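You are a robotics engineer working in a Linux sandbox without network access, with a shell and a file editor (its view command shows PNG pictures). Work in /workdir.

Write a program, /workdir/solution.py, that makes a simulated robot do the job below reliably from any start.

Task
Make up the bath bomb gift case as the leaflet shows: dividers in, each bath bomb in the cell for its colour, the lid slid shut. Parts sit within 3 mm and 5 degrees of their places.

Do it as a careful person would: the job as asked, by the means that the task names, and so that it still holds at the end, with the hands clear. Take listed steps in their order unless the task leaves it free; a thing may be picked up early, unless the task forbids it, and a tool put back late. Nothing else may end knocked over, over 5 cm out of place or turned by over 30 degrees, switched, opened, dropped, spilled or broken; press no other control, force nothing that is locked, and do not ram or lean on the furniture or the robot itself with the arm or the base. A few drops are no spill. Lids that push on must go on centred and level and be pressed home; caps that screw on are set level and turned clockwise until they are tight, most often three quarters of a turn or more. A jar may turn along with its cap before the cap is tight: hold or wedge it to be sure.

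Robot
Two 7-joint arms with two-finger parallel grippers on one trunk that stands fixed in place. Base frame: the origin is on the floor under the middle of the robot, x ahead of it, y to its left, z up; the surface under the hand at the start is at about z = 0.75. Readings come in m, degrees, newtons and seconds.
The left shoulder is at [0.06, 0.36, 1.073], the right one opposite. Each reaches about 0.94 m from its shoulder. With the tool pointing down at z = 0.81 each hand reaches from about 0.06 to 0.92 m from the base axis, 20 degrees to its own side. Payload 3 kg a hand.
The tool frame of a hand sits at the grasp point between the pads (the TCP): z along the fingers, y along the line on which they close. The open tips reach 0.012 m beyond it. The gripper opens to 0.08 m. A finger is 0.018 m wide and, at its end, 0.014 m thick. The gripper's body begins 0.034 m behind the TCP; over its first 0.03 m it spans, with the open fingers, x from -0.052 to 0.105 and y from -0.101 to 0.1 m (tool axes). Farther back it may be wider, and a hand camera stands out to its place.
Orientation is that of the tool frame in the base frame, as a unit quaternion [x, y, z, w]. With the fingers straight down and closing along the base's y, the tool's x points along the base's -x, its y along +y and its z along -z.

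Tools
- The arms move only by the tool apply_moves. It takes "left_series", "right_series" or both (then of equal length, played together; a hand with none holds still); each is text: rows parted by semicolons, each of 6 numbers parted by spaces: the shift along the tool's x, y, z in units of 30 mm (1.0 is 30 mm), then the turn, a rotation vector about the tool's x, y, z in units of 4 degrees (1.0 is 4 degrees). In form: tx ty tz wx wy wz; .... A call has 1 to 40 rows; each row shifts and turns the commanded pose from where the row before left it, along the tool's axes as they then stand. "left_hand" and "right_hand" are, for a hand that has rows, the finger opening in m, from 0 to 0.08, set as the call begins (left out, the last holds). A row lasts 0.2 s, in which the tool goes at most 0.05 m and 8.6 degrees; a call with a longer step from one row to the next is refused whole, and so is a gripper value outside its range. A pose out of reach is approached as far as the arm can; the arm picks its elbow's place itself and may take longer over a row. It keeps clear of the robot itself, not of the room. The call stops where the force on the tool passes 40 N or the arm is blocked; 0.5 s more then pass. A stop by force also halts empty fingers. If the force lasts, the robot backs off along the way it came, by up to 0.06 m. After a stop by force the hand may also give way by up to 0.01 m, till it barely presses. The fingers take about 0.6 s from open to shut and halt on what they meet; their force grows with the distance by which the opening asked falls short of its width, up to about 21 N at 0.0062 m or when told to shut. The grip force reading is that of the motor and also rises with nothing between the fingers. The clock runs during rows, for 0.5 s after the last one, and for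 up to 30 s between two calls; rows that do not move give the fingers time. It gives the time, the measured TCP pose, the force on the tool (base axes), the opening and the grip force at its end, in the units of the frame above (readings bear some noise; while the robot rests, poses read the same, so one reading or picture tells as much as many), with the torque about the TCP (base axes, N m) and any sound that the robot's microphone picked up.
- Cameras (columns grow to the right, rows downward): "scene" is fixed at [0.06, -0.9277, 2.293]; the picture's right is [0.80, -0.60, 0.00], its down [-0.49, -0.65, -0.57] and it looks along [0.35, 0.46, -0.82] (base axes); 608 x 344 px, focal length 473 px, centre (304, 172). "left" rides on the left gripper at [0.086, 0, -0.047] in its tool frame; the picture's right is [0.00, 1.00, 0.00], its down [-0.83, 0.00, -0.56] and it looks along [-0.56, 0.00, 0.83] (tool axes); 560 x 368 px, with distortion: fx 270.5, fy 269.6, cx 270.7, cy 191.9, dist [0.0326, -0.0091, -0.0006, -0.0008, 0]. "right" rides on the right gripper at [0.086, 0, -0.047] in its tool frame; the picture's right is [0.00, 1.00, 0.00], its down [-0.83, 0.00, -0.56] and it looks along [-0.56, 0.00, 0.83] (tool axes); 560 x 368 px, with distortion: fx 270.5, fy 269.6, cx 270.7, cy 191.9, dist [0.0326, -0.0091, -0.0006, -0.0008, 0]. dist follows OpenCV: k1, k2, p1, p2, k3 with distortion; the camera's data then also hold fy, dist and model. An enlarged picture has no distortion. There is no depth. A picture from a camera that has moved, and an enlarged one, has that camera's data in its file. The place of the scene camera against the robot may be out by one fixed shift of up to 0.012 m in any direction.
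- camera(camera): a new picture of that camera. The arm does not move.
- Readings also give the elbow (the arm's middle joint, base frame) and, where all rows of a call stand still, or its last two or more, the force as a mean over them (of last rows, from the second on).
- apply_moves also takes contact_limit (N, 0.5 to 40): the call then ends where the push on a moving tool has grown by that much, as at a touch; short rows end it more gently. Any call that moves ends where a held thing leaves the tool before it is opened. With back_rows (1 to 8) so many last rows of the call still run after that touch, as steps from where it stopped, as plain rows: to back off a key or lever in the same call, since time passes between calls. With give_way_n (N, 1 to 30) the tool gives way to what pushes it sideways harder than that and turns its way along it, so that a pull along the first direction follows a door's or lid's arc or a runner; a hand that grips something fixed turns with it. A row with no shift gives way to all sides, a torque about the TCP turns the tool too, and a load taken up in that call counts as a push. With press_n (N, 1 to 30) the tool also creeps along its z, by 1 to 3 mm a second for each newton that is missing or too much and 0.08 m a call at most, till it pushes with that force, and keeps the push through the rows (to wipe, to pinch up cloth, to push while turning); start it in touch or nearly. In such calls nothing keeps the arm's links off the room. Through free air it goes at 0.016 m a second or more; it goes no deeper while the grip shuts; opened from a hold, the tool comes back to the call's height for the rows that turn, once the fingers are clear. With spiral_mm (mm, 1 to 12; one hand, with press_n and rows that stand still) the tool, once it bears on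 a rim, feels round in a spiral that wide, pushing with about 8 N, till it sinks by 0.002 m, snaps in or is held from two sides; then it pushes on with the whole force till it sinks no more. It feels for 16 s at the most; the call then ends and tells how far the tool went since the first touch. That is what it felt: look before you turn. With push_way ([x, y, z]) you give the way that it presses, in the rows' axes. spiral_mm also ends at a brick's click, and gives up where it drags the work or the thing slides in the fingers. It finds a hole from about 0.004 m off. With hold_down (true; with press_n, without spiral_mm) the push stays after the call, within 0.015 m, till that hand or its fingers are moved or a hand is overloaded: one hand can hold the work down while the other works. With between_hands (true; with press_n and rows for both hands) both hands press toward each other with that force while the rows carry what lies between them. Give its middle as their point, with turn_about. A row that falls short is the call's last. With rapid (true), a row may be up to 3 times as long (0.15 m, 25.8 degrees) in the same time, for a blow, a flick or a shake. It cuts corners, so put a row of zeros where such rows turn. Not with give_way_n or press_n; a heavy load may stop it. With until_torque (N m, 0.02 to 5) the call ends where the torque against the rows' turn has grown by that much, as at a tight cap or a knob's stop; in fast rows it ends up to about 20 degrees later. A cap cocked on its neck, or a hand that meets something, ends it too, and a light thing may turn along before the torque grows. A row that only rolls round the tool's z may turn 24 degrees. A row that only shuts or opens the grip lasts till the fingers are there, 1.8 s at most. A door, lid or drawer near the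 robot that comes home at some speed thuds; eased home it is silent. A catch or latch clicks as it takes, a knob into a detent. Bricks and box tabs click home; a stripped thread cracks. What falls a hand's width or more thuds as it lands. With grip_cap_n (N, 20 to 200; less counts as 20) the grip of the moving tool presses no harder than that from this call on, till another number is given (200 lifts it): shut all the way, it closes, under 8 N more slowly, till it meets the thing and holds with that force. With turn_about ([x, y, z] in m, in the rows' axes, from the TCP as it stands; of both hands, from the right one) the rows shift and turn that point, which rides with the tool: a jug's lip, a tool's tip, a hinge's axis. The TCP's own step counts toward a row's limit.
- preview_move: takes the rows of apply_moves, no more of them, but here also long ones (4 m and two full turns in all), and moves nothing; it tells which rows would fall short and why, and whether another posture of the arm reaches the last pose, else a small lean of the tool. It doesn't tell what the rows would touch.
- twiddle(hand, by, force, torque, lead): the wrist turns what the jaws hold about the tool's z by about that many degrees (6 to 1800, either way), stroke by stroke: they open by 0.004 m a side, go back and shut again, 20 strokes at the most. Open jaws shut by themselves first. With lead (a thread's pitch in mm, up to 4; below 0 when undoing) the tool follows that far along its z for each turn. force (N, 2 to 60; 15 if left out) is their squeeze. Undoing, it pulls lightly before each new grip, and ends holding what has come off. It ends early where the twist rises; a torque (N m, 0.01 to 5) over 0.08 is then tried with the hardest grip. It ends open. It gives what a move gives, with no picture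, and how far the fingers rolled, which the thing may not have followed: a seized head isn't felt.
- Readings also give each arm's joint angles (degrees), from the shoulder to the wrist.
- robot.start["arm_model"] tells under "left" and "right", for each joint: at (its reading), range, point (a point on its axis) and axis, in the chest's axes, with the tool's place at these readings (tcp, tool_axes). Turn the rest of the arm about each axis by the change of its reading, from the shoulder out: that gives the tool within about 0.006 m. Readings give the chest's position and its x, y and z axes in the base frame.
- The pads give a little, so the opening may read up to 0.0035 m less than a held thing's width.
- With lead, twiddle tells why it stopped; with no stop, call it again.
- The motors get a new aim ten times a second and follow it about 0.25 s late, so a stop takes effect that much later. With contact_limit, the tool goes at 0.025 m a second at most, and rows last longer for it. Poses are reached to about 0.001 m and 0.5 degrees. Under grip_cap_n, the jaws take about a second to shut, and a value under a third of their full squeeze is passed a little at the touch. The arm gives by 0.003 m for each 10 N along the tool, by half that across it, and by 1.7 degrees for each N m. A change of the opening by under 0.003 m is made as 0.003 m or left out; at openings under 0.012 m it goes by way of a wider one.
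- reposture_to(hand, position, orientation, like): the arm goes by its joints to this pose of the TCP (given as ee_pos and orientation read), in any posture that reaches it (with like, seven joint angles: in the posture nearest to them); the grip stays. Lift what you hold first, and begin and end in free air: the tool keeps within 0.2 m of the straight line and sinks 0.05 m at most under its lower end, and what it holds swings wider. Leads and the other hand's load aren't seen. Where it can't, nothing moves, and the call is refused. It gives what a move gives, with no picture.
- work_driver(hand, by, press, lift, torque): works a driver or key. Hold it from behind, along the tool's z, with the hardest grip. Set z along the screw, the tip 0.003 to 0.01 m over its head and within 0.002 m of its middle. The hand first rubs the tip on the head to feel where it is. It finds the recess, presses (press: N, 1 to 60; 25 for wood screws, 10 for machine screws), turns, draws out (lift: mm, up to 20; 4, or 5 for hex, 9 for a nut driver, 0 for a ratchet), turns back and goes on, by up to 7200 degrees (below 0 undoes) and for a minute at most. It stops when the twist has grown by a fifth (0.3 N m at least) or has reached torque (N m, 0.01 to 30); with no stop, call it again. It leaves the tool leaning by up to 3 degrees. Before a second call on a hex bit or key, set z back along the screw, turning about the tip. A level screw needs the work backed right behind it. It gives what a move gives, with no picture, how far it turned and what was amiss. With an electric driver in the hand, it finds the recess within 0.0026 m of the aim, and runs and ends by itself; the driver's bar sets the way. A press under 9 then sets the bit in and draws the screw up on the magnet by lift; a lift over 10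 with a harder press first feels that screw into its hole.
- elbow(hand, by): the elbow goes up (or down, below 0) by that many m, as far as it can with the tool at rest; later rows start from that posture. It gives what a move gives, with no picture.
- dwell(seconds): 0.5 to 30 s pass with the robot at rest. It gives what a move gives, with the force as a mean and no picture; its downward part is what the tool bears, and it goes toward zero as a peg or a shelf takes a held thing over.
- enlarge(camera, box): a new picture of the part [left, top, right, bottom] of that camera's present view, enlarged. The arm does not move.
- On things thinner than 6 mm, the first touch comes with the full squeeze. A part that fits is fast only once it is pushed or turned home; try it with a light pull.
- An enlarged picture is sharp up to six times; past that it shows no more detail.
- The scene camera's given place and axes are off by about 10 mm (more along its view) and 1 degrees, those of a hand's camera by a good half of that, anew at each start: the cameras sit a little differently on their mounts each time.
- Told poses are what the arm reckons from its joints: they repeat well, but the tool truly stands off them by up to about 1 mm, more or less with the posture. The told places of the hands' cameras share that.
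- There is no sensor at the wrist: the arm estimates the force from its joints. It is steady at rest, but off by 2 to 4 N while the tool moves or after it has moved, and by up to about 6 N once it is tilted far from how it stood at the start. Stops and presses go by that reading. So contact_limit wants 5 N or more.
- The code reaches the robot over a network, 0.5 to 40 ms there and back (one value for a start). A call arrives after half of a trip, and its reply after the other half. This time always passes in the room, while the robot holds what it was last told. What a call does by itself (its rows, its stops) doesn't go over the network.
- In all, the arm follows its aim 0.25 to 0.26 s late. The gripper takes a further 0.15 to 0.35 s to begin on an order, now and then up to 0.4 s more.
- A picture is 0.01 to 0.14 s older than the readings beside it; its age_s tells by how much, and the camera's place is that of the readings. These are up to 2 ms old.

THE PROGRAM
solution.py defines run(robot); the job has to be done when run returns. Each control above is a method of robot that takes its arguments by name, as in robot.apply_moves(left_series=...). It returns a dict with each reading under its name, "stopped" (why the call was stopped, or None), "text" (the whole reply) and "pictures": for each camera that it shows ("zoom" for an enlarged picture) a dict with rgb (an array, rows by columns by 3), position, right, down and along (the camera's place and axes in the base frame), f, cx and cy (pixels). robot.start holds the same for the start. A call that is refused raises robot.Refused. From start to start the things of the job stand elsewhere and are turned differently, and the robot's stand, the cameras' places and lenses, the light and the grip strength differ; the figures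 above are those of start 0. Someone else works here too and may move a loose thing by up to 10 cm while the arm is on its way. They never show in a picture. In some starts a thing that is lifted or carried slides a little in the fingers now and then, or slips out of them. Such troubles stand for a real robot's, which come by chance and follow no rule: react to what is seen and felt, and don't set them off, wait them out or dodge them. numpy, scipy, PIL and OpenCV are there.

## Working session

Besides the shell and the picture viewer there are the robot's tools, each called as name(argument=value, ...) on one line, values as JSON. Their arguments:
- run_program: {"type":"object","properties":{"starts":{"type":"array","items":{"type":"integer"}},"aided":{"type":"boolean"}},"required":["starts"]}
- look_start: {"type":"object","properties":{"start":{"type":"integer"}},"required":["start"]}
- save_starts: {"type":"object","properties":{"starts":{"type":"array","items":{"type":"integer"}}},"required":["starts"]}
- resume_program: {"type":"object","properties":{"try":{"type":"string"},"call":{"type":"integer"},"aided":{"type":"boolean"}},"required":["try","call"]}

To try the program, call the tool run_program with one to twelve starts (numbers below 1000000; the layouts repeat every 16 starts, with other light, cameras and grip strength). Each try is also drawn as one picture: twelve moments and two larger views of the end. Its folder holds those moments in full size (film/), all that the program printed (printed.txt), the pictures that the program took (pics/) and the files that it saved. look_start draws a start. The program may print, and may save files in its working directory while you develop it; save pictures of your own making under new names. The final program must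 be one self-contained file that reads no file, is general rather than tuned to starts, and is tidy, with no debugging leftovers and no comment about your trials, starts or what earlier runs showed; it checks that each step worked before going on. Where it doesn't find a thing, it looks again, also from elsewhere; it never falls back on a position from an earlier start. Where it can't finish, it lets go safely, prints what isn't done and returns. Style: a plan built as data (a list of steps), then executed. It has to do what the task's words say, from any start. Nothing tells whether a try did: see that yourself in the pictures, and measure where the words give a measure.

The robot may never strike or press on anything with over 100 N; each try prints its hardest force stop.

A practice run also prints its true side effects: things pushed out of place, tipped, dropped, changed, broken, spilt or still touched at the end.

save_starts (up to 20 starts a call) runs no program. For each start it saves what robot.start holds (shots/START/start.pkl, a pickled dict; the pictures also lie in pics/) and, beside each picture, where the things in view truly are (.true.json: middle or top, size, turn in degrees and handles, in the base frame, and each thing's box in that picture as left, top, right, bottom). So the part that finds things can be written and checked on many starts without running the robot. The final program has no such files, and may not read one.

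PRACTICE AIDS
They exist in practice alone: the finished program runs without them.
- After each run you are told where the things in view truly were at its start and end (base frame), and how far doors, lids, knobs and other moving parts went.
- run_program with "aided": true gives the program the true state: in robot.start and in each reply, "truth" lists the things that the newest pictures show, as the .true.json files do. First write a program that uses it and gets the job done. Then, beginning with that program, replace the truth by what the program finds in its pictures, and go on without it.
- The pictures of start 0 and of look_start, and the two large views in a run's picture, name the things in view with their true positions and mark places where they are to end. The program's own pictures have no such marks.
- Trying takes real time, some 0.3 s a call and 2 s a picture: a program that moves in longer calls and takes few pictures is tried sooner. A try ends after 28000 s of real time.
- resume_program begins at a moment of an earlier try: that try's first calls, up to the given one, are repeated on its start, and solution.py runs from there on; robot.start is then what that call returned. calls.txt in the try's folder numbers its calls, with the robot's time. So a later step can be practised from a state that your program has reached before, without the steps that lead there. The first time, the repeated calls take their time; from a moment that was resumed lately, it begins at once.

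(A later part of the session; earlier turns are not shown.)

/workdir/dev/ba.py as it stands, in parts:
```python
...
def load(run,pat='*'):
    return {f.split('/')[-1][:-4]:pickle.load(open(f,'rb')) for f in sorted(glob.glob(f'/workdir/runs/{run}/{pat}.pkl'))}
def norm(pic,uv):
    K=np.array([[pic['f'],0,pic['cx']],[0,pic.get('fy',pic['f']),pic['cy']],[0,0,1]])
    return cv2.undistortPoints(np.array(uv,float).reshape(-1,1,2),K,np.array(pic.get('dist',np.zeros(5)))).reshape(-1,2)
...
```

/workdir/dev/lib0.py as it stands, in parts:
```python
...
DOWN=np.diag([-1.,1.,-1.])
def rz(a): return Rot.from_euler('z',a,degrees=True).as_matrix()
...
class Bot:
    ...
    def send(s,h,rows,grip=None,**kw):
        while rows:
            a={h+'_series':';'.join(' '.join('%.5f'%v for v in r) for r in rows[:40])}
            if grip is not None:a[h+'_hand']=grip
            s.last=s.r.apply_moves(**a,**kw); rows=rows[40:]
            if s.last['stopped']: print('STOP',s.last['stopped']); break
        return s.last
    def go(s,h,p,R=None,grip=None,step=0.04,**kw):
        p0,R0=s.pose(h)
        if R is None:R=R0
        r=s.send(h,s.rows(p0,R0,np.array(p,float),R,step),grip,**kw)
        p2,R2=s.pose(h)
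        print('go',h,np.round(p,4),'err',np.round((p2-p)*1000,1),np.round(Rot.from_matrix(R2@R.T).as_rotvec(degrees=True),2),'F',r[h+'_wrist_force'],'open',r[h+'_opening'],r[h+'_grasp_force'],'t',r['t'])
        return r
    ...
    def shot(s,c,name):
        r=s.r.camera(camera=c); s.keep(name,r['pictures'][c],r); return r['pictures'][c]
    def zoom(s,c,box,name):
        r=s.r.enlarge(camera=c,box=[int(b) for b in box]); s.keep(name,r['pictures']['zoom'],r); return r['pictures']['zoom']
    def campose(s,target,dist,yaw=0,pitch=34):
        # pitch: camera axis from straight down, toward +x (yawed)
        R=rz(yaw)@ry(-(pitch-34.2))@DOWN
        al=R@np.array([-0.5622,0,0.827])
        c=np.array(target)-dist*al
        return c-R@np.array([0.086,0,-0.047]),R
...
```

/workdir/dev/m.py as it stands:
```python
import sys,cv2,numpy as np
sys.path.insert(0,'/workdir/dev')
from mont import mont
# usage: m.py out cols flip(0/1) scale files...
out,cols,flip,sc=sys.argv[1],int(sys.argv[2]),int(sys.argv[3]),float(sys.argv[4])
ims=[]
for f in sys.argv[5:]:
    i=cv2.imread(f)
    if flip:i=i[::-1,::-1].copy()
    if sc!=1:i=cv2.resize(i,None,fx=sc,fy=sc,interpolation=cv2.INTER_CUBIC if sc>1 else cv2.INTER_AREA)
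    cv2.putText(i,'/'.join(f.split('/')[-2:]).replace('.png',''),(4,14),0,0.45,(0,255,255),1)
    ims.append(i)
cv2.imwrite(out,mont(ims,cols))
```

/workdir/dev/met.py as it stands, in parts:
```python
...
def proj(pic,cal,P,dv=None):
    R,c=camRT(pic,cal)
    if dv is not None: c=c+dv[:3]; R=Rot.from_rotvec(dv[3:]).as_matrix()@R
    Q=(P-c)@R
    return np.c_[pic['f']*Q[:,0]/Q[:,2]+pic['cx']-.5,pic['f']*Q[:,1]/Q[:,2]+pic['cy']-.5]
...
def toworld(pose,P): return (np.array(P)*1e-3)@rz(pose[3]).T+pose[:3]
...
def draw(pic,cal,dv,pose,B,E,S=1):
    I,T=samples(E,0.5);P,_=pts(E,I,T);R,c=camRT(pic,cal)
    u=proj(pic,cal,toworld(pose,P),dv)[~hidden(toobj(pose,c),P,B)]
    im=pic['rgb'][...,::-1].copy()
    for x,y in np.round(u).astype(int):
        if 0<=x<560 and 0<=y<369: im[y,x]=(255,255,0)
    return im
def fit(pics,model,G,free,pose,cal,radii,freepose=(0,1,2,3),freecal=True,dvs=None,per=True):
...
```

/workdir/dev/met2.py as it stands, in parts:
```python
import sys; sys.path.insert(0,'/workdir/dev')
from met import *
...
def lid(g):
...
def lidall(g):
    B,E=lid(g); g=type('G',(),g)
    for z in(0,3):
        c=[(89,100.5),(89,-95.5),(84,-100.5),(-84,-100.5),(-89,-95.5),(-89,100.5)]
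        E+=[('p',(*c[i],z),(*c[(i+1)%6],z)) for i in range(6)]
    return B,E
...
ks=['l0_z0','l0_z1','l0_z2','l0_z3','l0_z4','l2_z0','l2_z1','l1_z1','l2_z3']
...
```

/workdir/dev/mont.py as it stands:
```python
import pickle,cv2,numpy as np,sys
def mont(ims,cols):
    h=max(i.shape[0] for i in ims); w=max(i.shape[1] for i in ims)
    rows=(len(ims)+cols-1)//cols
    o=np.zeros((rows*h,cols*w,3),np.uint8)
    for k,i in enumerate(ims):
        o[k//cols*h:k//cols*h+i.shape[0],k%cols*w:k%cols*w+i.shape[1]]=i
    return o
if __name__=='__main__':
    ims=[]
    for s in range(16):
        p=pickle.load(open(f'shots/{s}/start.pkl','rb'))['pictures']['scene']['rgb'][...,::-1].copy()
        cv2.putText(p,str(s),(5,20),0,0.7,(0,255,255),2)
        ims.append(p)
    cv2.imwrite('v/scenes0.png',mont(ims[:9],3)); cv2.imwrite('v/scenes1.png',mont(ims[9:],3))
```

View /workdir/v/a.png

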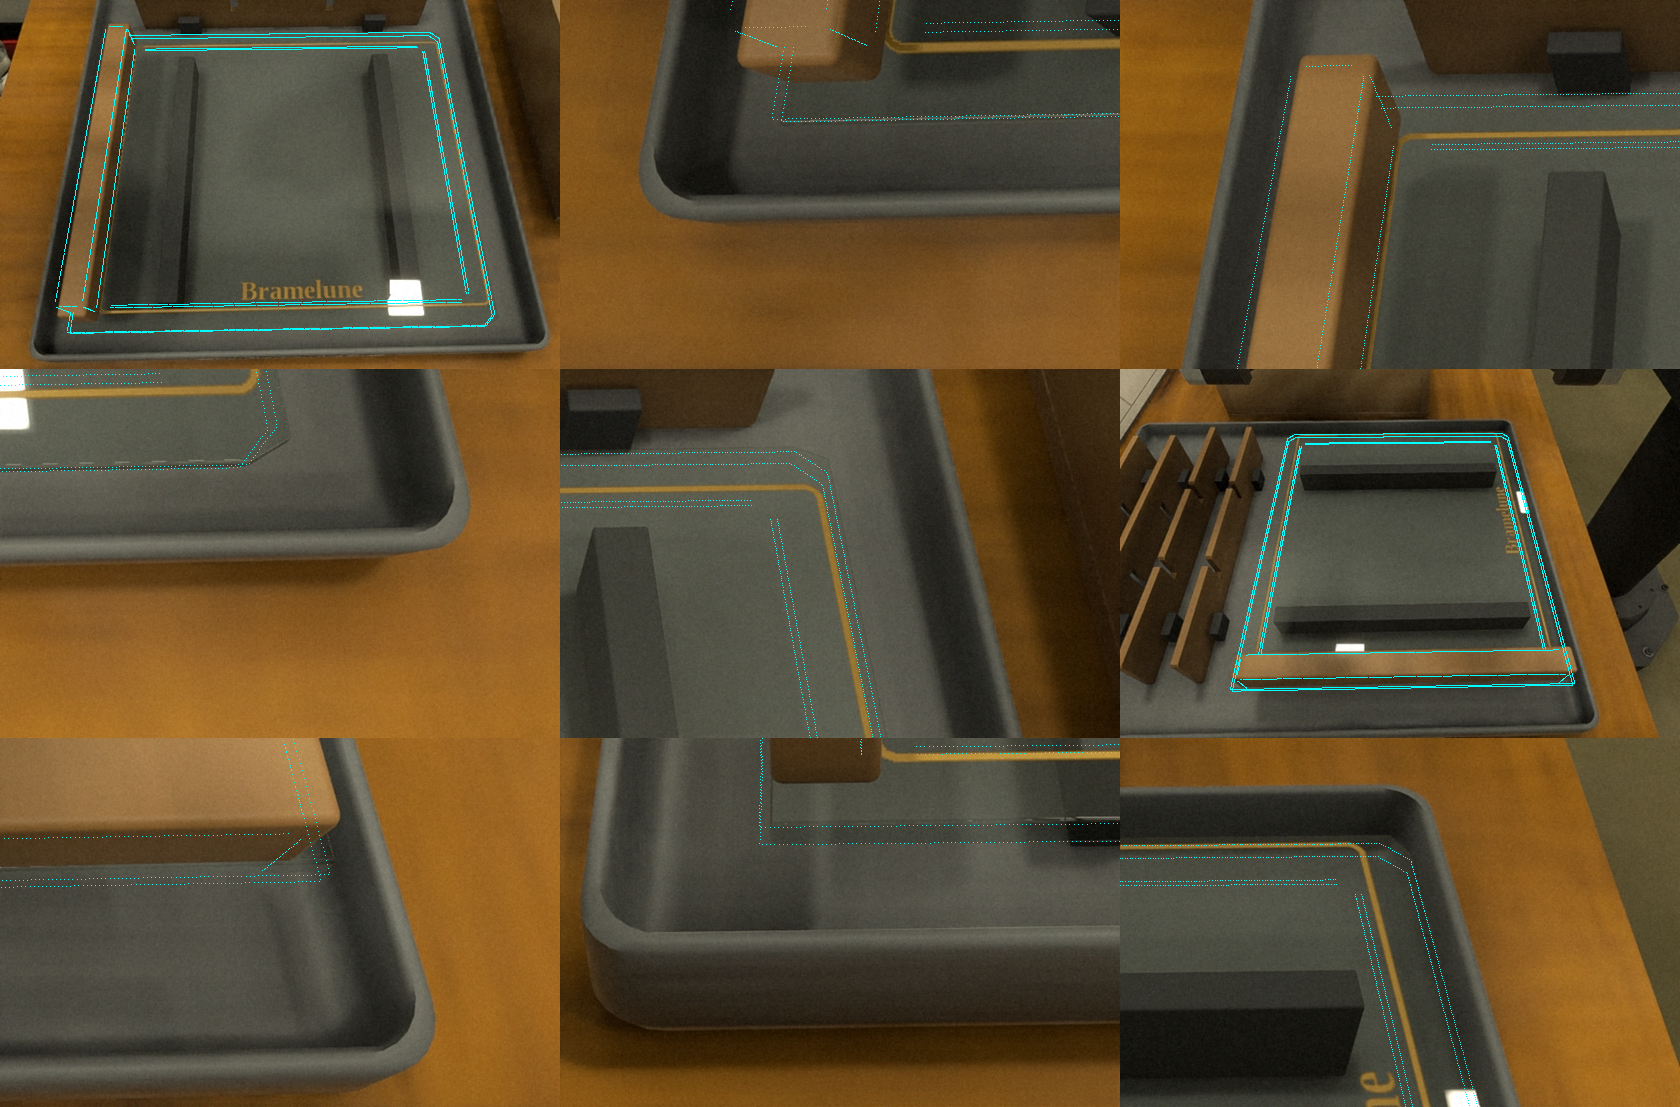

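```bash
cd /workdir; cat >> dev/met2.py <<'E'
def tri(obs):
    def r(x): return np.concatenate([proj(pics[k],cal,toworld(pose,[x]))[0]-(np.array([559,368])-u) for k,u in obs])
    s=least_squares(r,np.zeros(3)); return s.x.round(2),abs(s.fun).max().round(1)
print('plate near-left top',tri([('l0_z1',(223,122)),('l1_z1',(212,83)),('l2_z1',(333,122))]))
print('handle near-left top',tri([('l0_z1',(177,69)),('l2_z1',(341,84))]))
print('handle near-left bottom',tri([('l1_z1',(211,44)),('l2_z1',(293,122))]))
print('gold near right',tri([('l0_z3',(260,23)),('l2_z3',(243,107))]))
G=dict(bx=83,b0=86.5,b1=99,t=3,gx=82.3,gxi=81,g0=-96,g0i=-94.7,g1=85,gz=3)
def lid2(g):
    B,E=lid(g);return B,[e for e in E]
G,pose,_,dvs=fit(pics,lid2,G,['bx','b0','b1','gx','gxi','g0','g0i','gz','t'],pose,cal,[(2,1),(1.2,1),(.6,1),(.5,1)],freepose=(0,3),freecal=False,per=False)
B,E=lidall(G)
cv2.imwrite('v/a.png',mont([draw(pics[k],cal,None,pose,B,E)[::-1,::-1] for k in ks[1:7]],3))
D=load('005_start13','d*_z*'); pics={k:v['pic'] for k,v in D.items()}
def div(g):
    g=type('G',(),g);B=[];E=[]
    for i in range(4):
        x=getattr(g,'x%d'%i);y=getattr(g,'y%d'%i);L=g.L if i<2 else g.S;t=g.t/2
        B.append(((x-t,y-L,0),(x+t,y+L,g.h)))
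        seg=[(-L+2,-g.n-5),(-g.n+5,g.n-5),(g.n+5,L-2)] if i<2 else [(-L+2,L-2)]
        for s in(1,-1):
            for a,b in seg:E.append(('t',(x+s*t,y+a,g.h),(x+s*t,y+b,g.h)))
            for q in(1,-1):
                E.append(('e',(x+s*t,y+q*L,2),(x+s*t,y+q*L,g.h-2)))
                if i<2 and s<0:
                    for w in(1,-1):E.append(('n',(x-t,y+q*g.n+w*g.w/2,18),(x-t,y+q*g.n+w*g.w/2,g.h-3)))
        E.append(('b',(x-t,y-20,g.b),(x-t,y+20,g.b)))
    return B,E
G=dict(x0=0,x1=28,x2=56,x3=84,y0=0,y1=0,y2=0,y3=0,L=94.5,S=85.5,t=3.5,h=32,n=31.25,w=4.5,b=0)
pose=np.array([0.637,0.367,0.754,1.])
G,pose,_,dvs=fit(pics,div,G,list(G),pose,cal,[(1.5,1),(1,1),(.7,1),(.5,1)],freepose=(3,),freecal=False,per=False)
B,E=div(G)
cv2.imwrite('v/b.png',mont([draw(pics[k],cal,None,pose,B,E)[::-1,::-1] for k in ['d0_z0','d0_z2','d0_z3','d1_z1','d2_z0','d2_z1']],3))
E
time python3 dev/met2.py; python3 dev/m.py v/c.png 1 0 1 v/a.png v/b.png
```

```text
plate near-left top (array([-89.35,  98.88,   4.03]), np.float64(2.9))
handle near-left top (array([-84.81,  98.94,  18.56]), np.float64(0.5))
handle near-left bottom (array([-84.09,  99.22,   5.03]), np.float64(0.7))
gold near right (array([-79.87, -98.38,   4.45]), np.float64(0.9))
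2 2035 mad 0.254 [0.52076 0.367   0.772   1.21819] [  0.17 -10.3   -5.51   7.28  -0.43  -1.16]
1.2 2316 mad 0.216 [0.52052 0.367   0.772   1.2611 ] [  0.17 -10.3   -5.51   7.28  -0.43  -1.16]
0.6 2370 mad 0.203 [0.52053 0.367   0.772   1.26934] [  0.17 -10.3   -5.51   7.28  -0.43  -1.16]
0.5 2457 mad 0.197 [0.52053 0.367   0.772   1.27057] [  0.17 -10.3   -5.51   7.28  -0.43  -1.16]
{'bx': 83.76, 'b0': 86.8, 'b1': 99.39, 'gx': 79.9, 'gxi': 79.9, 'g0': -98.56, 'g0i': -98.76, 'gz': 4.84, 't': 4.38}
1.5 2536 mad 0.124 [0.637   0.367   0.754   1.26015] [  0.17 -10.3   -5.51   7.28  -0.43  -1.16]
1 2550 mad 0.107 [0.637  0.367  0.754  1.2714] [  0.17 -10.3   -5.51   7.28  -0.43  -1.16]
0.7 2558 mad 0.105 [0.637   0.367   0.754   1.27672] [  0.17 -10.3   -5.51   7.28  -0.43  -1.16]
0.5 2541 mad 0.105 [0.637   0.367   0.754   1.27965] [  0.17 -10.3   -5.51   7.28  -0.43  -1.16]
{'x0': -0.35, 'x1': 27.62, 'x2': 55.67, 'x3': 83.65, 'y0': -0.84, 'y1': -0.83, 'y2': -0.69, 'y3': -0.5, 'L': 94.0, 'S': 85.15, 't': 4.03, 'h': 31.7, 'n': 31.18, 'w': 5.16, 'b': -0.26}
real	0m3.114s
user	0m5.238s
sys	0m0.070s
```

View /workdir/v/c.png

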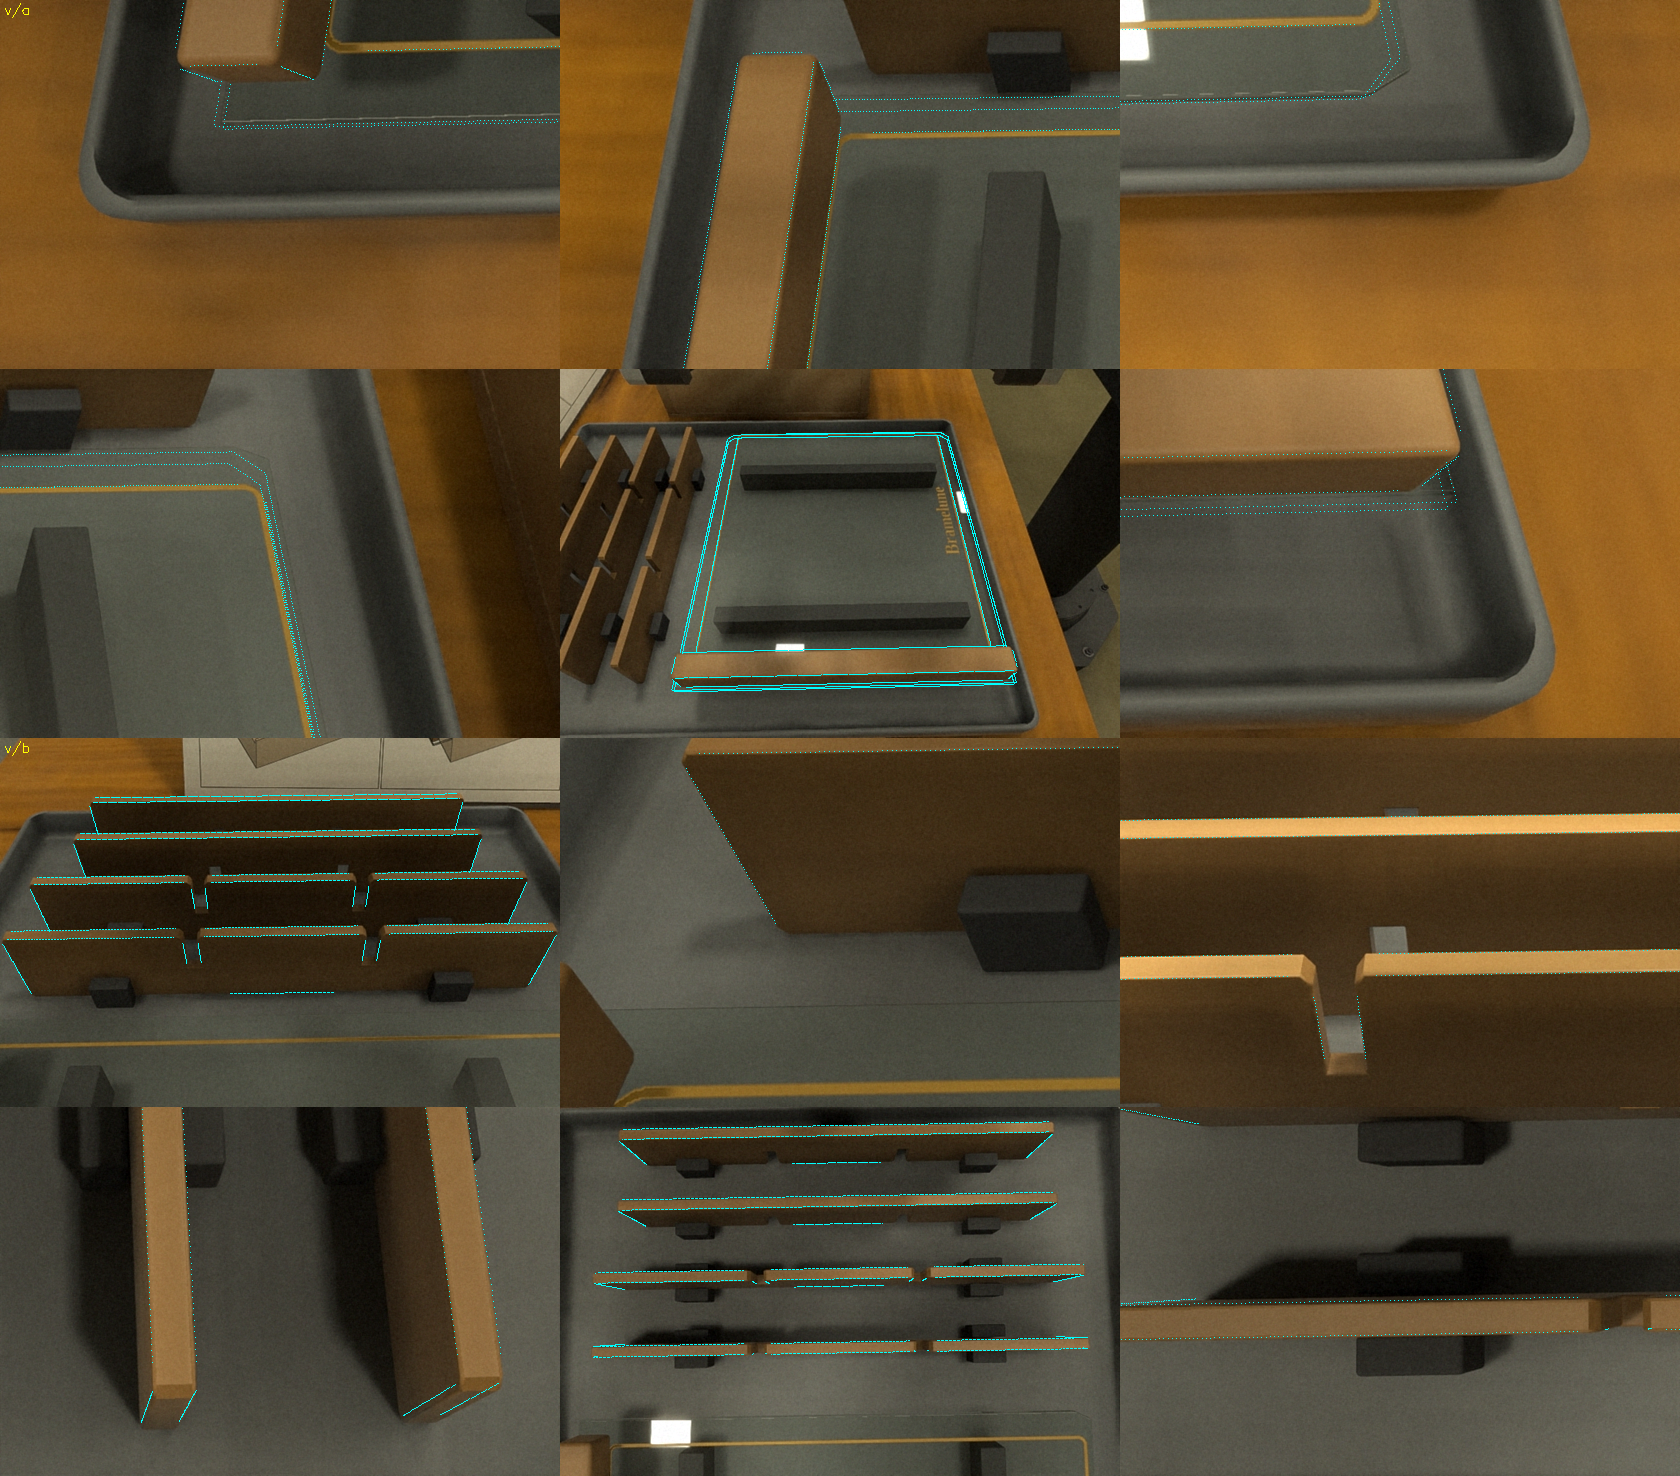

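```bash
cd /workdir; python3 - <<'E'
import json,glob
seen={}
for f in sorted(glob.glob('shots/*/pics/*.true.json')):
    s=int(f.split('/')[1])%16
    for t in json.load(open(f))['things']:
        n=t['name']
        if not any(k in n for k in('bomb','divider','lid','case')):
            seen[(n,s)]=(t['centre'],t['size'],t['yaw'],t['tilt'],t['foot_top_z'])
for k in sorted(seen):
    if 'kit' not in k[0]: print(k,seen[k])
E
cat > dev/kin.py <<'E'
import numpy as np,pickle,sys
sys.path.insert(0,'/workdir/dev')
from lib0 import *
AM=pickle.load(open('/workdir/shots/0/start.pkl','rb'))['arm_model']
def fk(h,q):
    m=AM[h];R=np.eye(3);t=np.zeros(3);J=[]
    for a,p,q0,qq in zip(m['axis'],m['point'],m['at'],q):
        a=np.array(a)/np.linalg.norm(a);p=np.array(p)
        J.append((R@a,R@p+t))
        r=Rot.from_rotvec(a*np.radians(qq-q0)).as_matrix(); t=t+R@(p-r@p); R=R@r
    return R@m['tcp']+t+[0,0,1.073],R@np.array(m['tool_axes']).T,J
def span(h,p,R):
    S=np.array([0.06,0.36 if h=='left' else -0.36,1.073]);z=R[:,2]
    d=p-0.207*z-S; a=d@z
    return np.hypot(np.linalg.norm(d-a*z)-0.088,a)
E
python3 - <<'E'
import sys; sys.path.insert(0,'/workdir/dev')
from kin import *
m=AM['left'];P=np.array(m['point']);print(np.linalg.norm(P[3]-P[0]),np.linalg.norm(P[4]-P[3]),np.linalg.norm(P[6]-P[5]),P[6]-m['tcp'],P[5]-m['tcp'])
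for q4 in (6,15,20,25,27,30,35,40,45,50,60):
    q=list(m['at']);q[3]=q4;p,R,J=fk('left',q);print(q4,np.linalg.norm(J[4][1]-J[0][1]).round(4))
E
```

```text
0.3265688288860405 0.39281025954015 0.13854089648908732 [0.  0.  0.1] [-0.0733  0.0487  0.207 ]
6 0.7077
15 0.7156
20 0.7181
25 0.7193
27 0.7194
30 0.7191
35 0.7175
40 0.7146
45 0.7104
50 0.7047
60 0.6896
```

```bash
cd /workdir; cat > dev/ex3.py <<'E'
def run(robot):
    b=Bot(robot)
    T={t['name']:t for t in robot.start['truth']}
    c=np.array(T['wooden gift case']['centre'])
    b.go('right',[0.45,-0.45,1.1])
    p,R=b.campose([c[0]+0.2,c[1]+0.12,0.87],0.45,0,60)
    r=b.go('left',p,R); b.shot('left','leaf')
    print([t for t in b.r.camera(camera='left')['truth'] if 'bomb' not in t['name'] and 'div' not in t['name']])
    b.zoom('left',[0,0,560,368],'leaf_z0')
    p,R=b.campose([c[0]+0.1,c[1]+0.12,0.8],0.4,-45,40)
    r=b.go('left',p,R);b.zoom('left',[0,0,560,368],'leaf2_z0')
    b.go('left',[0.55,0.2,0.9],DOWN)
    # fine motion behaviour
    def cam():
        p=b.r.camera(camera='left')['pictures']['left'];R=np.c_[p['right'],p['down'],p['along']]
        return R
    R0=cam();p0,_=b.pose('left')
    def st(name,row,n=1,rest=0):
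        r=b.send('left',[row]*n+[[0]*6]*rest); p,_=b.pose('left')
        print(name,np.round((p-p0)*1e3,1),np.round(Rot.from_matrix(cam()@R0.T).as_rotvec(degrees=True),2),r['left_wrist_force'],r['t'],r['left_joint angles'])
    for k in range(3): st('rest',[0]*6)
    for k in range(6): st('x+.3',[-0.01,0,0,0,0,0])
    for k in range(6): st('x-.3',[0.01,0,0,0,0,0])
    for k in range(5): st('y+.3',[0,0.01,0,0,0,0])
    for k in range(6): st('yaw+.1',[0,0,0,0,0,-0.025])
    for k in range(6): st('yaw-.1',[0,0,0,0,0,0.025])
    for k in range(5): st('z-10',[0,0,1/3,0,0,0])
    for k in range(2): st('rest',[0]*6)
    for k in range(5): st('z+10',[0,0,-1/3,0,0,0])
E
cat dev/lib0.py dev/ex3.py > solution.py
```

```text
(no output)
```

run_program(starts=[13], aided=true)

```text
start 13: the program ran to its end; ended at 41 s after 97 calls; force stops 0; side effects: none; picture: runs/006_start13/film.png
truly, at the start (base frame, m): wooden gift case middle [0.59, 0.109, 0.781], turned -89.0 degrees; long divider middle [0.665, 0.368, 0.77], turned -89.0 degrees; short divider middle [0.721, 0.369, 0.77], turned -89.0 degrees; long divider middle [0.637, 0.367, 0.77], turned -89.0 degrees; short divider middle [0.693, 0.368, 0.77], turned -89.0 degrees; pink bath bomb middle [0.478, -0.07, 0.78], turned -88.0 degrees; pink bath bomb middle [0.48, -0.136, 0.78], turned -88.0 degrees; yellow bath bomb middle [0.482, -0.202, 0.78], turned -88.0 degrees; blue bath bomb middle [0.544, -0.068, 0.78], turned -88.0 degrees; yellow bath bomb middle [0.511, -0.302, 0.772], turned -73.0 degrees; pink bath bomb middle [0.548, -0.2, 0.78], turned -88.0 degrees; blue bath bomb middle [0.61, -0.066, 0.78], turned -88.0 degrees; blue bath bomb middle [0.612, -0.132, 0.78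], turned -88.0 degrees; yellow bath bomb middle [0.608, -0.318, 0.772], turned -43.0 degrees; sliding lid middle [0.521, 0.367, 0.782], turned -89.0 degrees; grey kit tray middle [0.581, 0.366, 0.761], turned -89.0 degrees
truly, at the end (base frame, m): wooden gift case middle [0.59, 0.109, 0.781], turned -89.0 degrees; long divider middle [0.665, 0.368, 0.77], turned -89.0 degrees; short divider middle [0.721, 0.369, 0.77], turned -89.0 degrees; long divider middle [0.637, 0.367, 0.77], turned -89.0 degrees; short divider middle [0.693, 0.368, 0.77], turned -89.0 degrees; pink bath bomb middle [0.478, -0.07, 0.78], turned -88.0 degrees; pink bath bomb middle [0.48, -0.136, 0.78], turned -88.0 degrees; yellow bath bomb middle [0.482, -0.202, 0.78], turned -88.0 degrees; blue bath bomb middle [0.544, -0.068, 0.78], turned -88.0 degrees; yellow bath bomb middle [0.511, -0.302, 0.772], turned -73.0 degrees; pink bath bomb middle [0.548, -0.2, 0.78], turned -88.0 degrees; blue bath bomb middle [0.61, -0.066, 0.78], turned -88.0 degrees; blue bath bomb middle [0.612, -0.132, 0.78], turned -88.0 degrees; yellow bath bomb middle [0.608, -0.318, 0.772], turned -43.0 degrees; sliding lid middle [0.521, 0.367, 0.782], turned -89.0 degrees; grey kit tray middle [0.581, 0.366, 0.761], turned -89.0 degrees
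]
yaw+.1 [0.2 1.6 0.2] [-0.05 -0.02 -0.06] [0.1, 0.6, -1.6] 24.3 [23.1, 10.1, -5.1, 134.2, 1.0, 35.9, 17.2]
yaw+.1 [0.2 1.6 0.2] [-0.05 -0.02  0.43] [0.2, -0.3, -0.9] 25.0 [23.2, 10.1, -5.2, 134.2, 1.0, 35.9, 17.7]
yaw+.1 [0.2 1.7 0.2] [-0.05 -0.02  0.43] [0.3, -0.3, -1.1] 25.8 [23.2, 10.1, -5.2, 134.2, 1.0, 35.9, 17.7]
yaw+.1 [0.2 1.6 0.2] [-0.05 -0.02  0.43] [0.2, -0.2, -0.9] 26.6 [23.2, 10.1, -5.2, 134.2, 1.0, 35.9, 17.7]
yaw+.1 [0.2 1.7 0.2] [-0.05 -0.02  0.43] [0.6, -0.3, -1.2] 27.3 [23.2, 10.1, -5.2, 134.2, 1.0, 35.9, 17.7]
yaw-.1 [0.2 1.6 0.2] [-0.05 -0.02  0.43] [0.4, -0.3, -1.0] 28.1 [23.2, 10.1, -5.2, 134.2, 1.0, 35.9, 17.7]
yaw-.1 [0.2 1.7 0.2] [-0.05 -0.02  0.43] [0.3, -0.2, -0.8] 28.8 [23.2, 10.1, -5.2, 134.2, 1.0, 35.9, 17.7]
yaw-.1 [0.2 1.7 0.2] [-0.05 -0.02  0.43] [0.5, -0.3, -1.2] 29.6 [23.2, 10.1, -5.2, 134.2, 1.0, 35.9, 17.7]
yaw-.1 [0.2 1.7 0.2] [-0.05 -0.02  0.43] [0.6, -0.3, -1.0] 30.3 [23.2, 10.1, -5.2, 134.2, 1.0, 35.9, 17.7]
yaw-.1 [0.2 1.7 0.2] [-0.05 -0.02 -0.07] [-0.4, -0.6, -0.8] 31.1 [23.1, 10.1, -5.1, 134.2, 1.0, 35.8, 17.2]
yaw-.1 [0.2 1.7 0.2] [-0.05 -0.02 -0.07] [-0.1, -0.7, -1.1] 31.8 [23.1, 10.1, -5.1, 134.2, 1.0, 35.8, 17.2]
z-10 [-0.3  1.9 -9.9] [-0.04  0.02 -0.08] [-0.5, -0.5, 1.2] 32.5 [23.0, 11.3, -5.0, 134.4, 1.2, 34.5, 17.1]
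z-10 [ -0.2   2.1 -20.1] [-0.06  0.02 -0.07] [-0.2, -1.8, -0.8] 33.3 [22.9, 12.6, -4.9, 134.4, 1.4, 33.1, 17.0]
z-10 [  0.1   1.9 -29.6] [-0.06 -0.03 -0.06] [-0.2, 0.6, 1.0] 34.0 [22.8, 13.9, -4.8, 134.5, 1.6, 31.8, 16.8]
z-10 [  0.2   1.8 -39.6] [-0.06 -0.03 -0.08] [0.5, 2.2, 1.1] 34.8 [22.7, 15.2, -4.7, 134.5, 1.8, 30.4, 16.7]
z-10 [ -0.3   2.1 -49.9] [-0.06  0.01 -0.08] [-1.0, 1.2, -0.4] 35.5 [22.6, 16.6, -4.5, 134.5, 2.0, 29.1, 16.5]
rest [ -0.3   2.1 -49.9] [-0.07 -0.01 -0.08] [-0.9, 1.1, -0.7] 36.3 [22.6, 16.6, -4.5, 134.5, 2.0, 29.1, 16.5]
rest [ -0.3   2.1 -49.8] [-0.07 -0.01 -0.07] [-0.6, 1.2, -0.6] 37.1 [22.6, 16.6, -4.5, 134.5, 2.0, 29.1, 16.5]
z+10 [ -0.2   2.  -39.6] [-0.05 -0.02 -0.08] [0.3, 0.7, -1.4] 37.8 [22.7, 15.2, -4.6, 134.6, 1.8, 30.4, 16.7]
z+10 [ -0.5   2.4 -30. ] [-0.07 -0.   -0.08] [0.6, -0.6, -1.4] 38.6 [22.7, 13.9, -4.7, 134.6, 1.6, 31.7, 16.8]
z+10 [ -0.5   2.1 -20.4] [-0.05 -0.01 -0.08] [0.6, 1.0, -2.4] 39.3 [22.8, 12.5, -4.8, 134.6, 1.3, 33.0, 17.0]
z+10 [-0.6  2.4 -9.9] [-0.05 -0.03 -0.09] [0.1, -0.4, -1.5] 40.1 [22.8, 11.2, -4.8, 134.5, 1.1, 34.4, 17.1]
z+10 [-0.1  2.2 -0.1] [-0.05 -0.05 -0.09] [-0.3, -0.7, -0.5] 40.8 [22.8, 10.0, -4.8, 134.3, 0.9, 35.8, 17.3]
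```

```bash
cd /workdir; cat runs/006_start13/printed.txt | cut -c1-700 | head -32; R=runs/006_start13; python3 dev/m.py v/a.png 2 1 1.5 $R/leaf_z0.png $R/leaf2_z0.png
```

```text
go right [ 0.45 -0.45  1.1 ] err [-0.5  0.1 -0.1] [ 0.11 -0.11  0.11] F [0.6, 1.6, -0.7] open 0.0799 0.0 t 1.9
go left [0.4981 0.229  1.0901] err [-0.6  0.3 -0.4] [-0.11  0.03 -0.03] F [-0.3, 0.4, -0.8] open 0.0799 0.1 t 3.4
[{'name': 'wooden gift case', 'centre': [0.59, 0.109, 0.781], 'size': [0.206, 0.188, 0.063], 'yaw': -89.0, 'tilt': 0, 'foot_top_z': [0.75, 0.813]}, {'name': 'sliding lid', 'centre': [0.521, 0.367, 0.782], 'size': [0.201, 0.178, 0.02], 'yaw': -89.0, 'tilt': 0, 'foot_top_z': [0.772, 0.792]}, {'name': 'grey kit tray', 'centre': [0.581, 0.366, 0.761], 'size': [0.25, 0.32, 0.022], 'yaw': -89.0, 'tilt': 0, 'foot_top_z': [0.75, 0.772]}]
go left [0.572  0.347  1.0683] err [0.4 0.2 0.6] [-0.12 -0.1   0.03] F [-0.7, -0.9, 1.0] open 0.0799 0.1 t 5.6
go left [0.55 0.2  0.9 ] err [ 0.3  0.4 -1. ] [0.46 0.   0.11] F [-0.6, -0.8, 0.9] open 0.0799 0.1 t 7.8
rest [-0.1  0.3  0.1] [-0.04 -0.01 -0.08] [-0.5, -0.9, 0.9] 8.5 [23.2, 10.1, -5.1, 134.2, 1.0, 35.8, 17.4]
rest [-0.1  0.3  0.2] [-0.04 -0.01 -0.08] [-0.8, -1.0, 1.0] 9.3 [23.2, 10.1, -5.1, 134.2, 1.0, 35.8, 17.4]
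rest [-0.1  0.3  0.1] [-0.04 -0.01 -0.09] [-0.7, -0.7, 0.8] 10.0 [23.2, 10.1, -5.1, 134.2, 1.0, 35.8, 17.4]
x+.3 [-0.1  0.3  0.1] [-0.04 -0.01 -0.09] [-0.7, -1.0, 1.3] 10.8 [23.2, 10.1, -5.1, 134.2, 1.0, 35.8, 17.4]
x+.3 [-0.1  0.3  0.1] [-0.04 -0.01 -0.08] [-0.8, -0.8, 0.9] 11.5 [23.2, 10.1, -5.1, 134.2, 1.0, 35.8, 17.4]
x+.3 [0.8 0.2 0.3] [-0.06 -0.02 -0.07] [-0.4, -0.1, -0.6] 12.3 [23.2, 10.2, -5.1, 134.0, 1.0, 35.9, 17.4]
x+.3 [0.7 0.1 0.4] [-0.06 -0.02 -0.09] [-0.8, -0.3, -0.6] 13.0 [23.2, 10.2, -5.1, 134.0, 1.0, 35.9, 17.4]
x+.3 [0.7 0.1 0.3] [-0.06 -0.02 -0.09] [-0.5, -0.6, -0.5] 13.8 [23.2, 10.2, -5.1, 134.0, 1.0, 35.9, 17.4]
x+.3 [2.1 0.2 0.1] [-0.05 -0.01 -0.07] [-0.5, -0.1, -0.3] 14.5 [23.2, 10.4, -5.1, 133.7, 1.1, 36.0, 17.3]
x-.3 [1.5 1.1 0.2] [-0.06 -0.04 -0.07] [0.8, 0.1, -0.2] 15.3 [23.1, 10.3, -5.1, 133.9, 1.0, 35.9, 17.3]
x-.3 [1.8 0.8 0.1] [-0.05 -0.02 -0.07] [0.6, 0.6, -0.3] 16.0 [23.2, 10.3, -5.1, 133.9, 1.0, 36.0, 17.3]
x-.3 [0.2 0.3 0.1] [-0.05 -0.02 -0.09] [1.0, 0.6, -0.7] 16.8 [23.2, 10.1, -5.1, 134.1, 1.0, 35.9, 17.4]
x-.3 [0.3 0.3 0.2] [-0.05 -0.01 -0.08] [1.1, 0.4, -0.6] 17.5 [23.2, 10.1, -5.1, 134.1, 1.0, 35.9, 17.4]
x-.3 [0.2 0.4 0.2] [-0.05 -0.01 -0.08] [1.1, 0.6, -0.9] 18.3 [23.2, 10.1, -5.1, 134.1, 1.0, 35.9, 17.4]
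x-.3 [0.2 0.3 0.2] [-0.05 -0.01 -0.08] [0.9, 0.3, -0.7] 19.0 [23.2, 10.1, -5.1, 134.1, 1.0, 35.9, 17.4]
y+.3 [0.2 0.4 0.2] [-0.05 -0.01 -0.08] [0.9, 0.5, -0.9] 19.8 [23.2, 10.1, -5.1, 134.1, 1.0, 35.9, 17.4]
y+.3 [-0.8  1.1  0.2] [-0.06 -0.02 -0.08] [0.9, 0.3, -1.0] 20.5 [23.2, 10.0, -5.1, 134.3, 1.0, 35.8, 17.4]
y+.3 [-0.7  1.1  0.3] [-0.06 -0.02 -0.08] [1.0, 0.3, -0.9] 21.3 [23.2, 10.0, -5.1, 134.3, 1.0, 35.8, 17.4]
y+.3 [0.2 1.7 0.2] [-0.05 -0.02 -0.05] [0.1, 0.4, -1.7] 22.0 [23.1, 10.1, -5.1, 134.2, 1.0, 35.9, 17.2]
y+.3 [0.2 1.6 0.2] [-0.05 -0.02 -0.06] [0.6, 0.3, -1.8] 22.8 [23.1, 10.1, -5.1, 134.2, 1.0, 35.9, 17.2]
yaw+.1 [0.2 1.7 0.2] [-0.05 -0.02 -0.06] [0.4, 0.5, -1.6] 23.5 [23.1, 10.1, -5.1, 134.2, 1.0, 35.9, 17.2]
yaw+.1 [0.2 1.6 0.2] [-0.05 -0.02 -0.06] [0.1, 0.6, -1.6] 24.3 [23.1, 10.1, -5.1, 134.2, 1.0, 35.9, 17.2]
yaw+.1 [0.2 1.6 0.2] [-0.05 -0.02  0.43] [0.2, -0.3, -0.9] 25.0 [23.2, 10.1, -5.2, 134.2, 1.0, 35.9, 17.7]
yaw+.1 [0.2 1.7 0.2] [-0.05 -0.02  0.43] [0.3, -0.3, -1.1] 25.8 [23.2, 10.1, -5.2, 134.2, 1.0, 35.9, 17.7]
yaw+.1 [0.2 1.6 0.2] [-0.05 -0.02  0.43] [0.2, -0.2, -0.9] 26.6 [23.2, 10.1, -5.2, 134.2, 1.0, 35.9, 17.7]
yaw+.1 [0.2 1.7 0.2] [-0.05 -0.02  0.43] [0.6, -0.3, -1.2] 27.3 [23.2, 10.1, -5.2, 134.2, 1.0, 35.9, 17.7]
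yaw-.1 [0.2 1.6 0.2] [-0.05 -0.02  0.43] [0.4, -0.3, -1.0] 28.1 [23.2, 10.1, -5.2, 134.2, 1.0, 35.9, 17.7]
```

View /workdir/v/a.png

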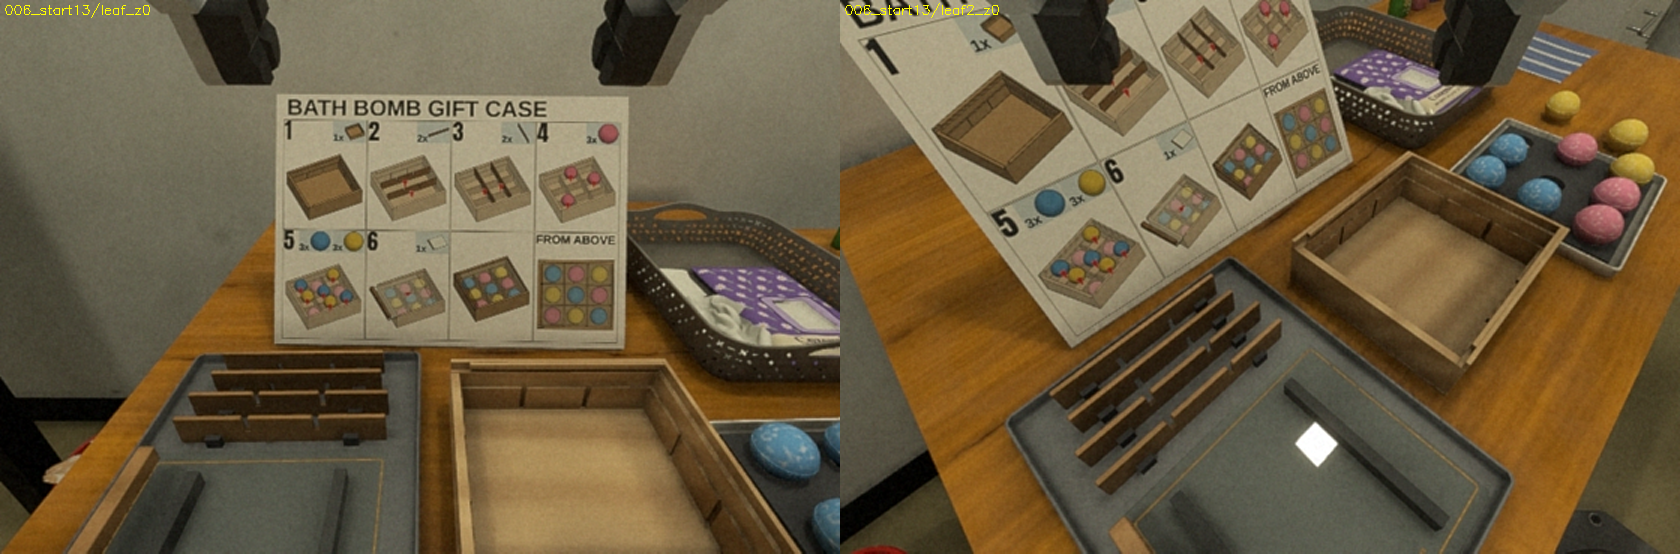

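```bash
cd /workdir; cat > dev/ex4.py <<'E'
def run(robot):
    b=Bot(robot)
    b.go('right',[0.45,-0.45,1.1])
    p,R=b.pose('left'); R=DOWN.copy()
    st=dict(p=p,R=R); log=[]
    def to(p1,R1,tag,rest=0,step=0.04,cam=True):
        rows=b.rows(st['p'],st['R'],p1,R1,step)+[[0]*6]*rest
        r=b.send('left',rows); st.update(p=p1,R=R1)
        pic=b.r.camera(camera='left')['pictures']['left'] if cam else None
        if pic: pic={k:v for k,v in pic.items() if k!='rgb'}
        log.append((tag,p1,R1,{k:v for k,v in r.items() if k!='pictures'},pic))
    P=np.array([0.65,0.1,0.85]);R0=rz(-87.3)@DOWN
    to(P,R0,'init')
    for k in range(25): to(P,rz(0.07*k)@R0,'yaw')
    for k in range(25): to(P+[0.00013*k,0,0],R0,'x',cam=False)
    rng=np.random.default_rng(0)
    for k in range(30):
        d=rng.uniform(-.003,.003,3);Rk=rz(rng.uniform(-1,1))@R0
        to(P+d+[0,0,0.012],Rk,'up',cam=False); to(P+d,Rk,'down')
    pickle.dump(log,open('log.pkl','wb'))
E
cat dev/lib0.py dev/ex4.py > solution.py
```

```text
(no output)
```

run_program(starts=[13], aided=true)

```text
start 13: the program ran to its end; ended at 88 s after 168 calls; force stops 0; side effects: none; picture: runs/007_start13/film.png
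truly, at the start (base frame, m): wooden gift case middle [0.59, 0.109, 0.781], turned -89.0 degrees; long divider middle [0.665, 0.368, 0.77], turned -89.0 degrees; short divider middle [0.721, 0.369, 0.77], turned -89.0 degrees; long divider middle [0.637, 0.367, 0.77], turned -89.0 degrees; short divider middle [0.693, 0.368, 0.77], turned -89.0 degrees; pink bath bomb middle [0.478, -0.07, 0.78], turned -88.0 degrees; pink bath bomb middle [0.48, -0.136, 0.78], turned -88.0 degrees; yellow bath bomb middle [0.482, -0.202, 0.78], turned -88.0 degrees; blue bath bomb middle [0.544, -0.068, 0.78], turned -88.0 degrees; yellow bath bomb middle [0.511, -0.302, 0.772], turned -73.0 degrees; pink bath bomb middle [0.548, -0.2, 0.78], turned -88.0 degrees; blue bath bomb middle [0.61, -0.066, 0.78], turned -88.0 degrees; blue bath bomb middle [0.612, -0.132, 0.78], turned -88.0 degrees; yellow bath bomb middle [0.608, -0.318, 0.772], turned -43.0 degrees; sliding lid middle [0.521, 0.367, 0.782], turned -89.0 degrees; grey kit tray middle [0.581, 0.366, 0.761], turned -89.0 degrees
truly, at the end (base frame, m): wooden gift case middle [0.59, 0.109, 0.781], turned -89.0 degrees; long divider middle [0.665, 0.368, 0.77], turned -89.0 degrees; short divider middle [0.721, 0.369, 0.77], turned -89.0 degrees; long divider middle [0.637, 0.367, 0.77], turned -89.0 degrees; short divider middle [0.693, 0.368, 0.77], turned -89.0 degrees; pink bath bomb middle [0.478, -0.07, 0.78], turned -88.0 degrees; pink bath bomb middle [0.48, -0.136, 0.78], turned -88.0 degrees; yellow bath bomb middle [0.482, -0.202, 0.78], turned -88.0 degrees; blue bath bomb middle [0.544, -0.068, 0.78], turned -88.0 degrees; yellow bath bomb middle [0.511, -0.302, 0.772], turned -73.0 degrees; pink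 bath bomb middle [0.548, -0.2, 0.78], turned -88.0 degrees; blue bath bomb middle [0.61, -0.066, 0.78], turned -88.0 degrees; blue bath bomb middle [0.612, -0.132, 0.78], turned -88.0 degrees; yellow bath bomb middle [0.608, -0.318, 0.772], turned -43.0 degrees; sliding lid middle [0.521, 0.367, 0.782], turned -89.0 degrees; leaflet middle [0.862, 0.211, 0.883], turned -91.0 degrees
go right [ 0.45 -0.45  1.1 ] err [ 1.2  0.7 -0.4] [0. 0. 0.] F [0.3, 0.9, -0.4] open 0.0799 0.0 t 2.7
```

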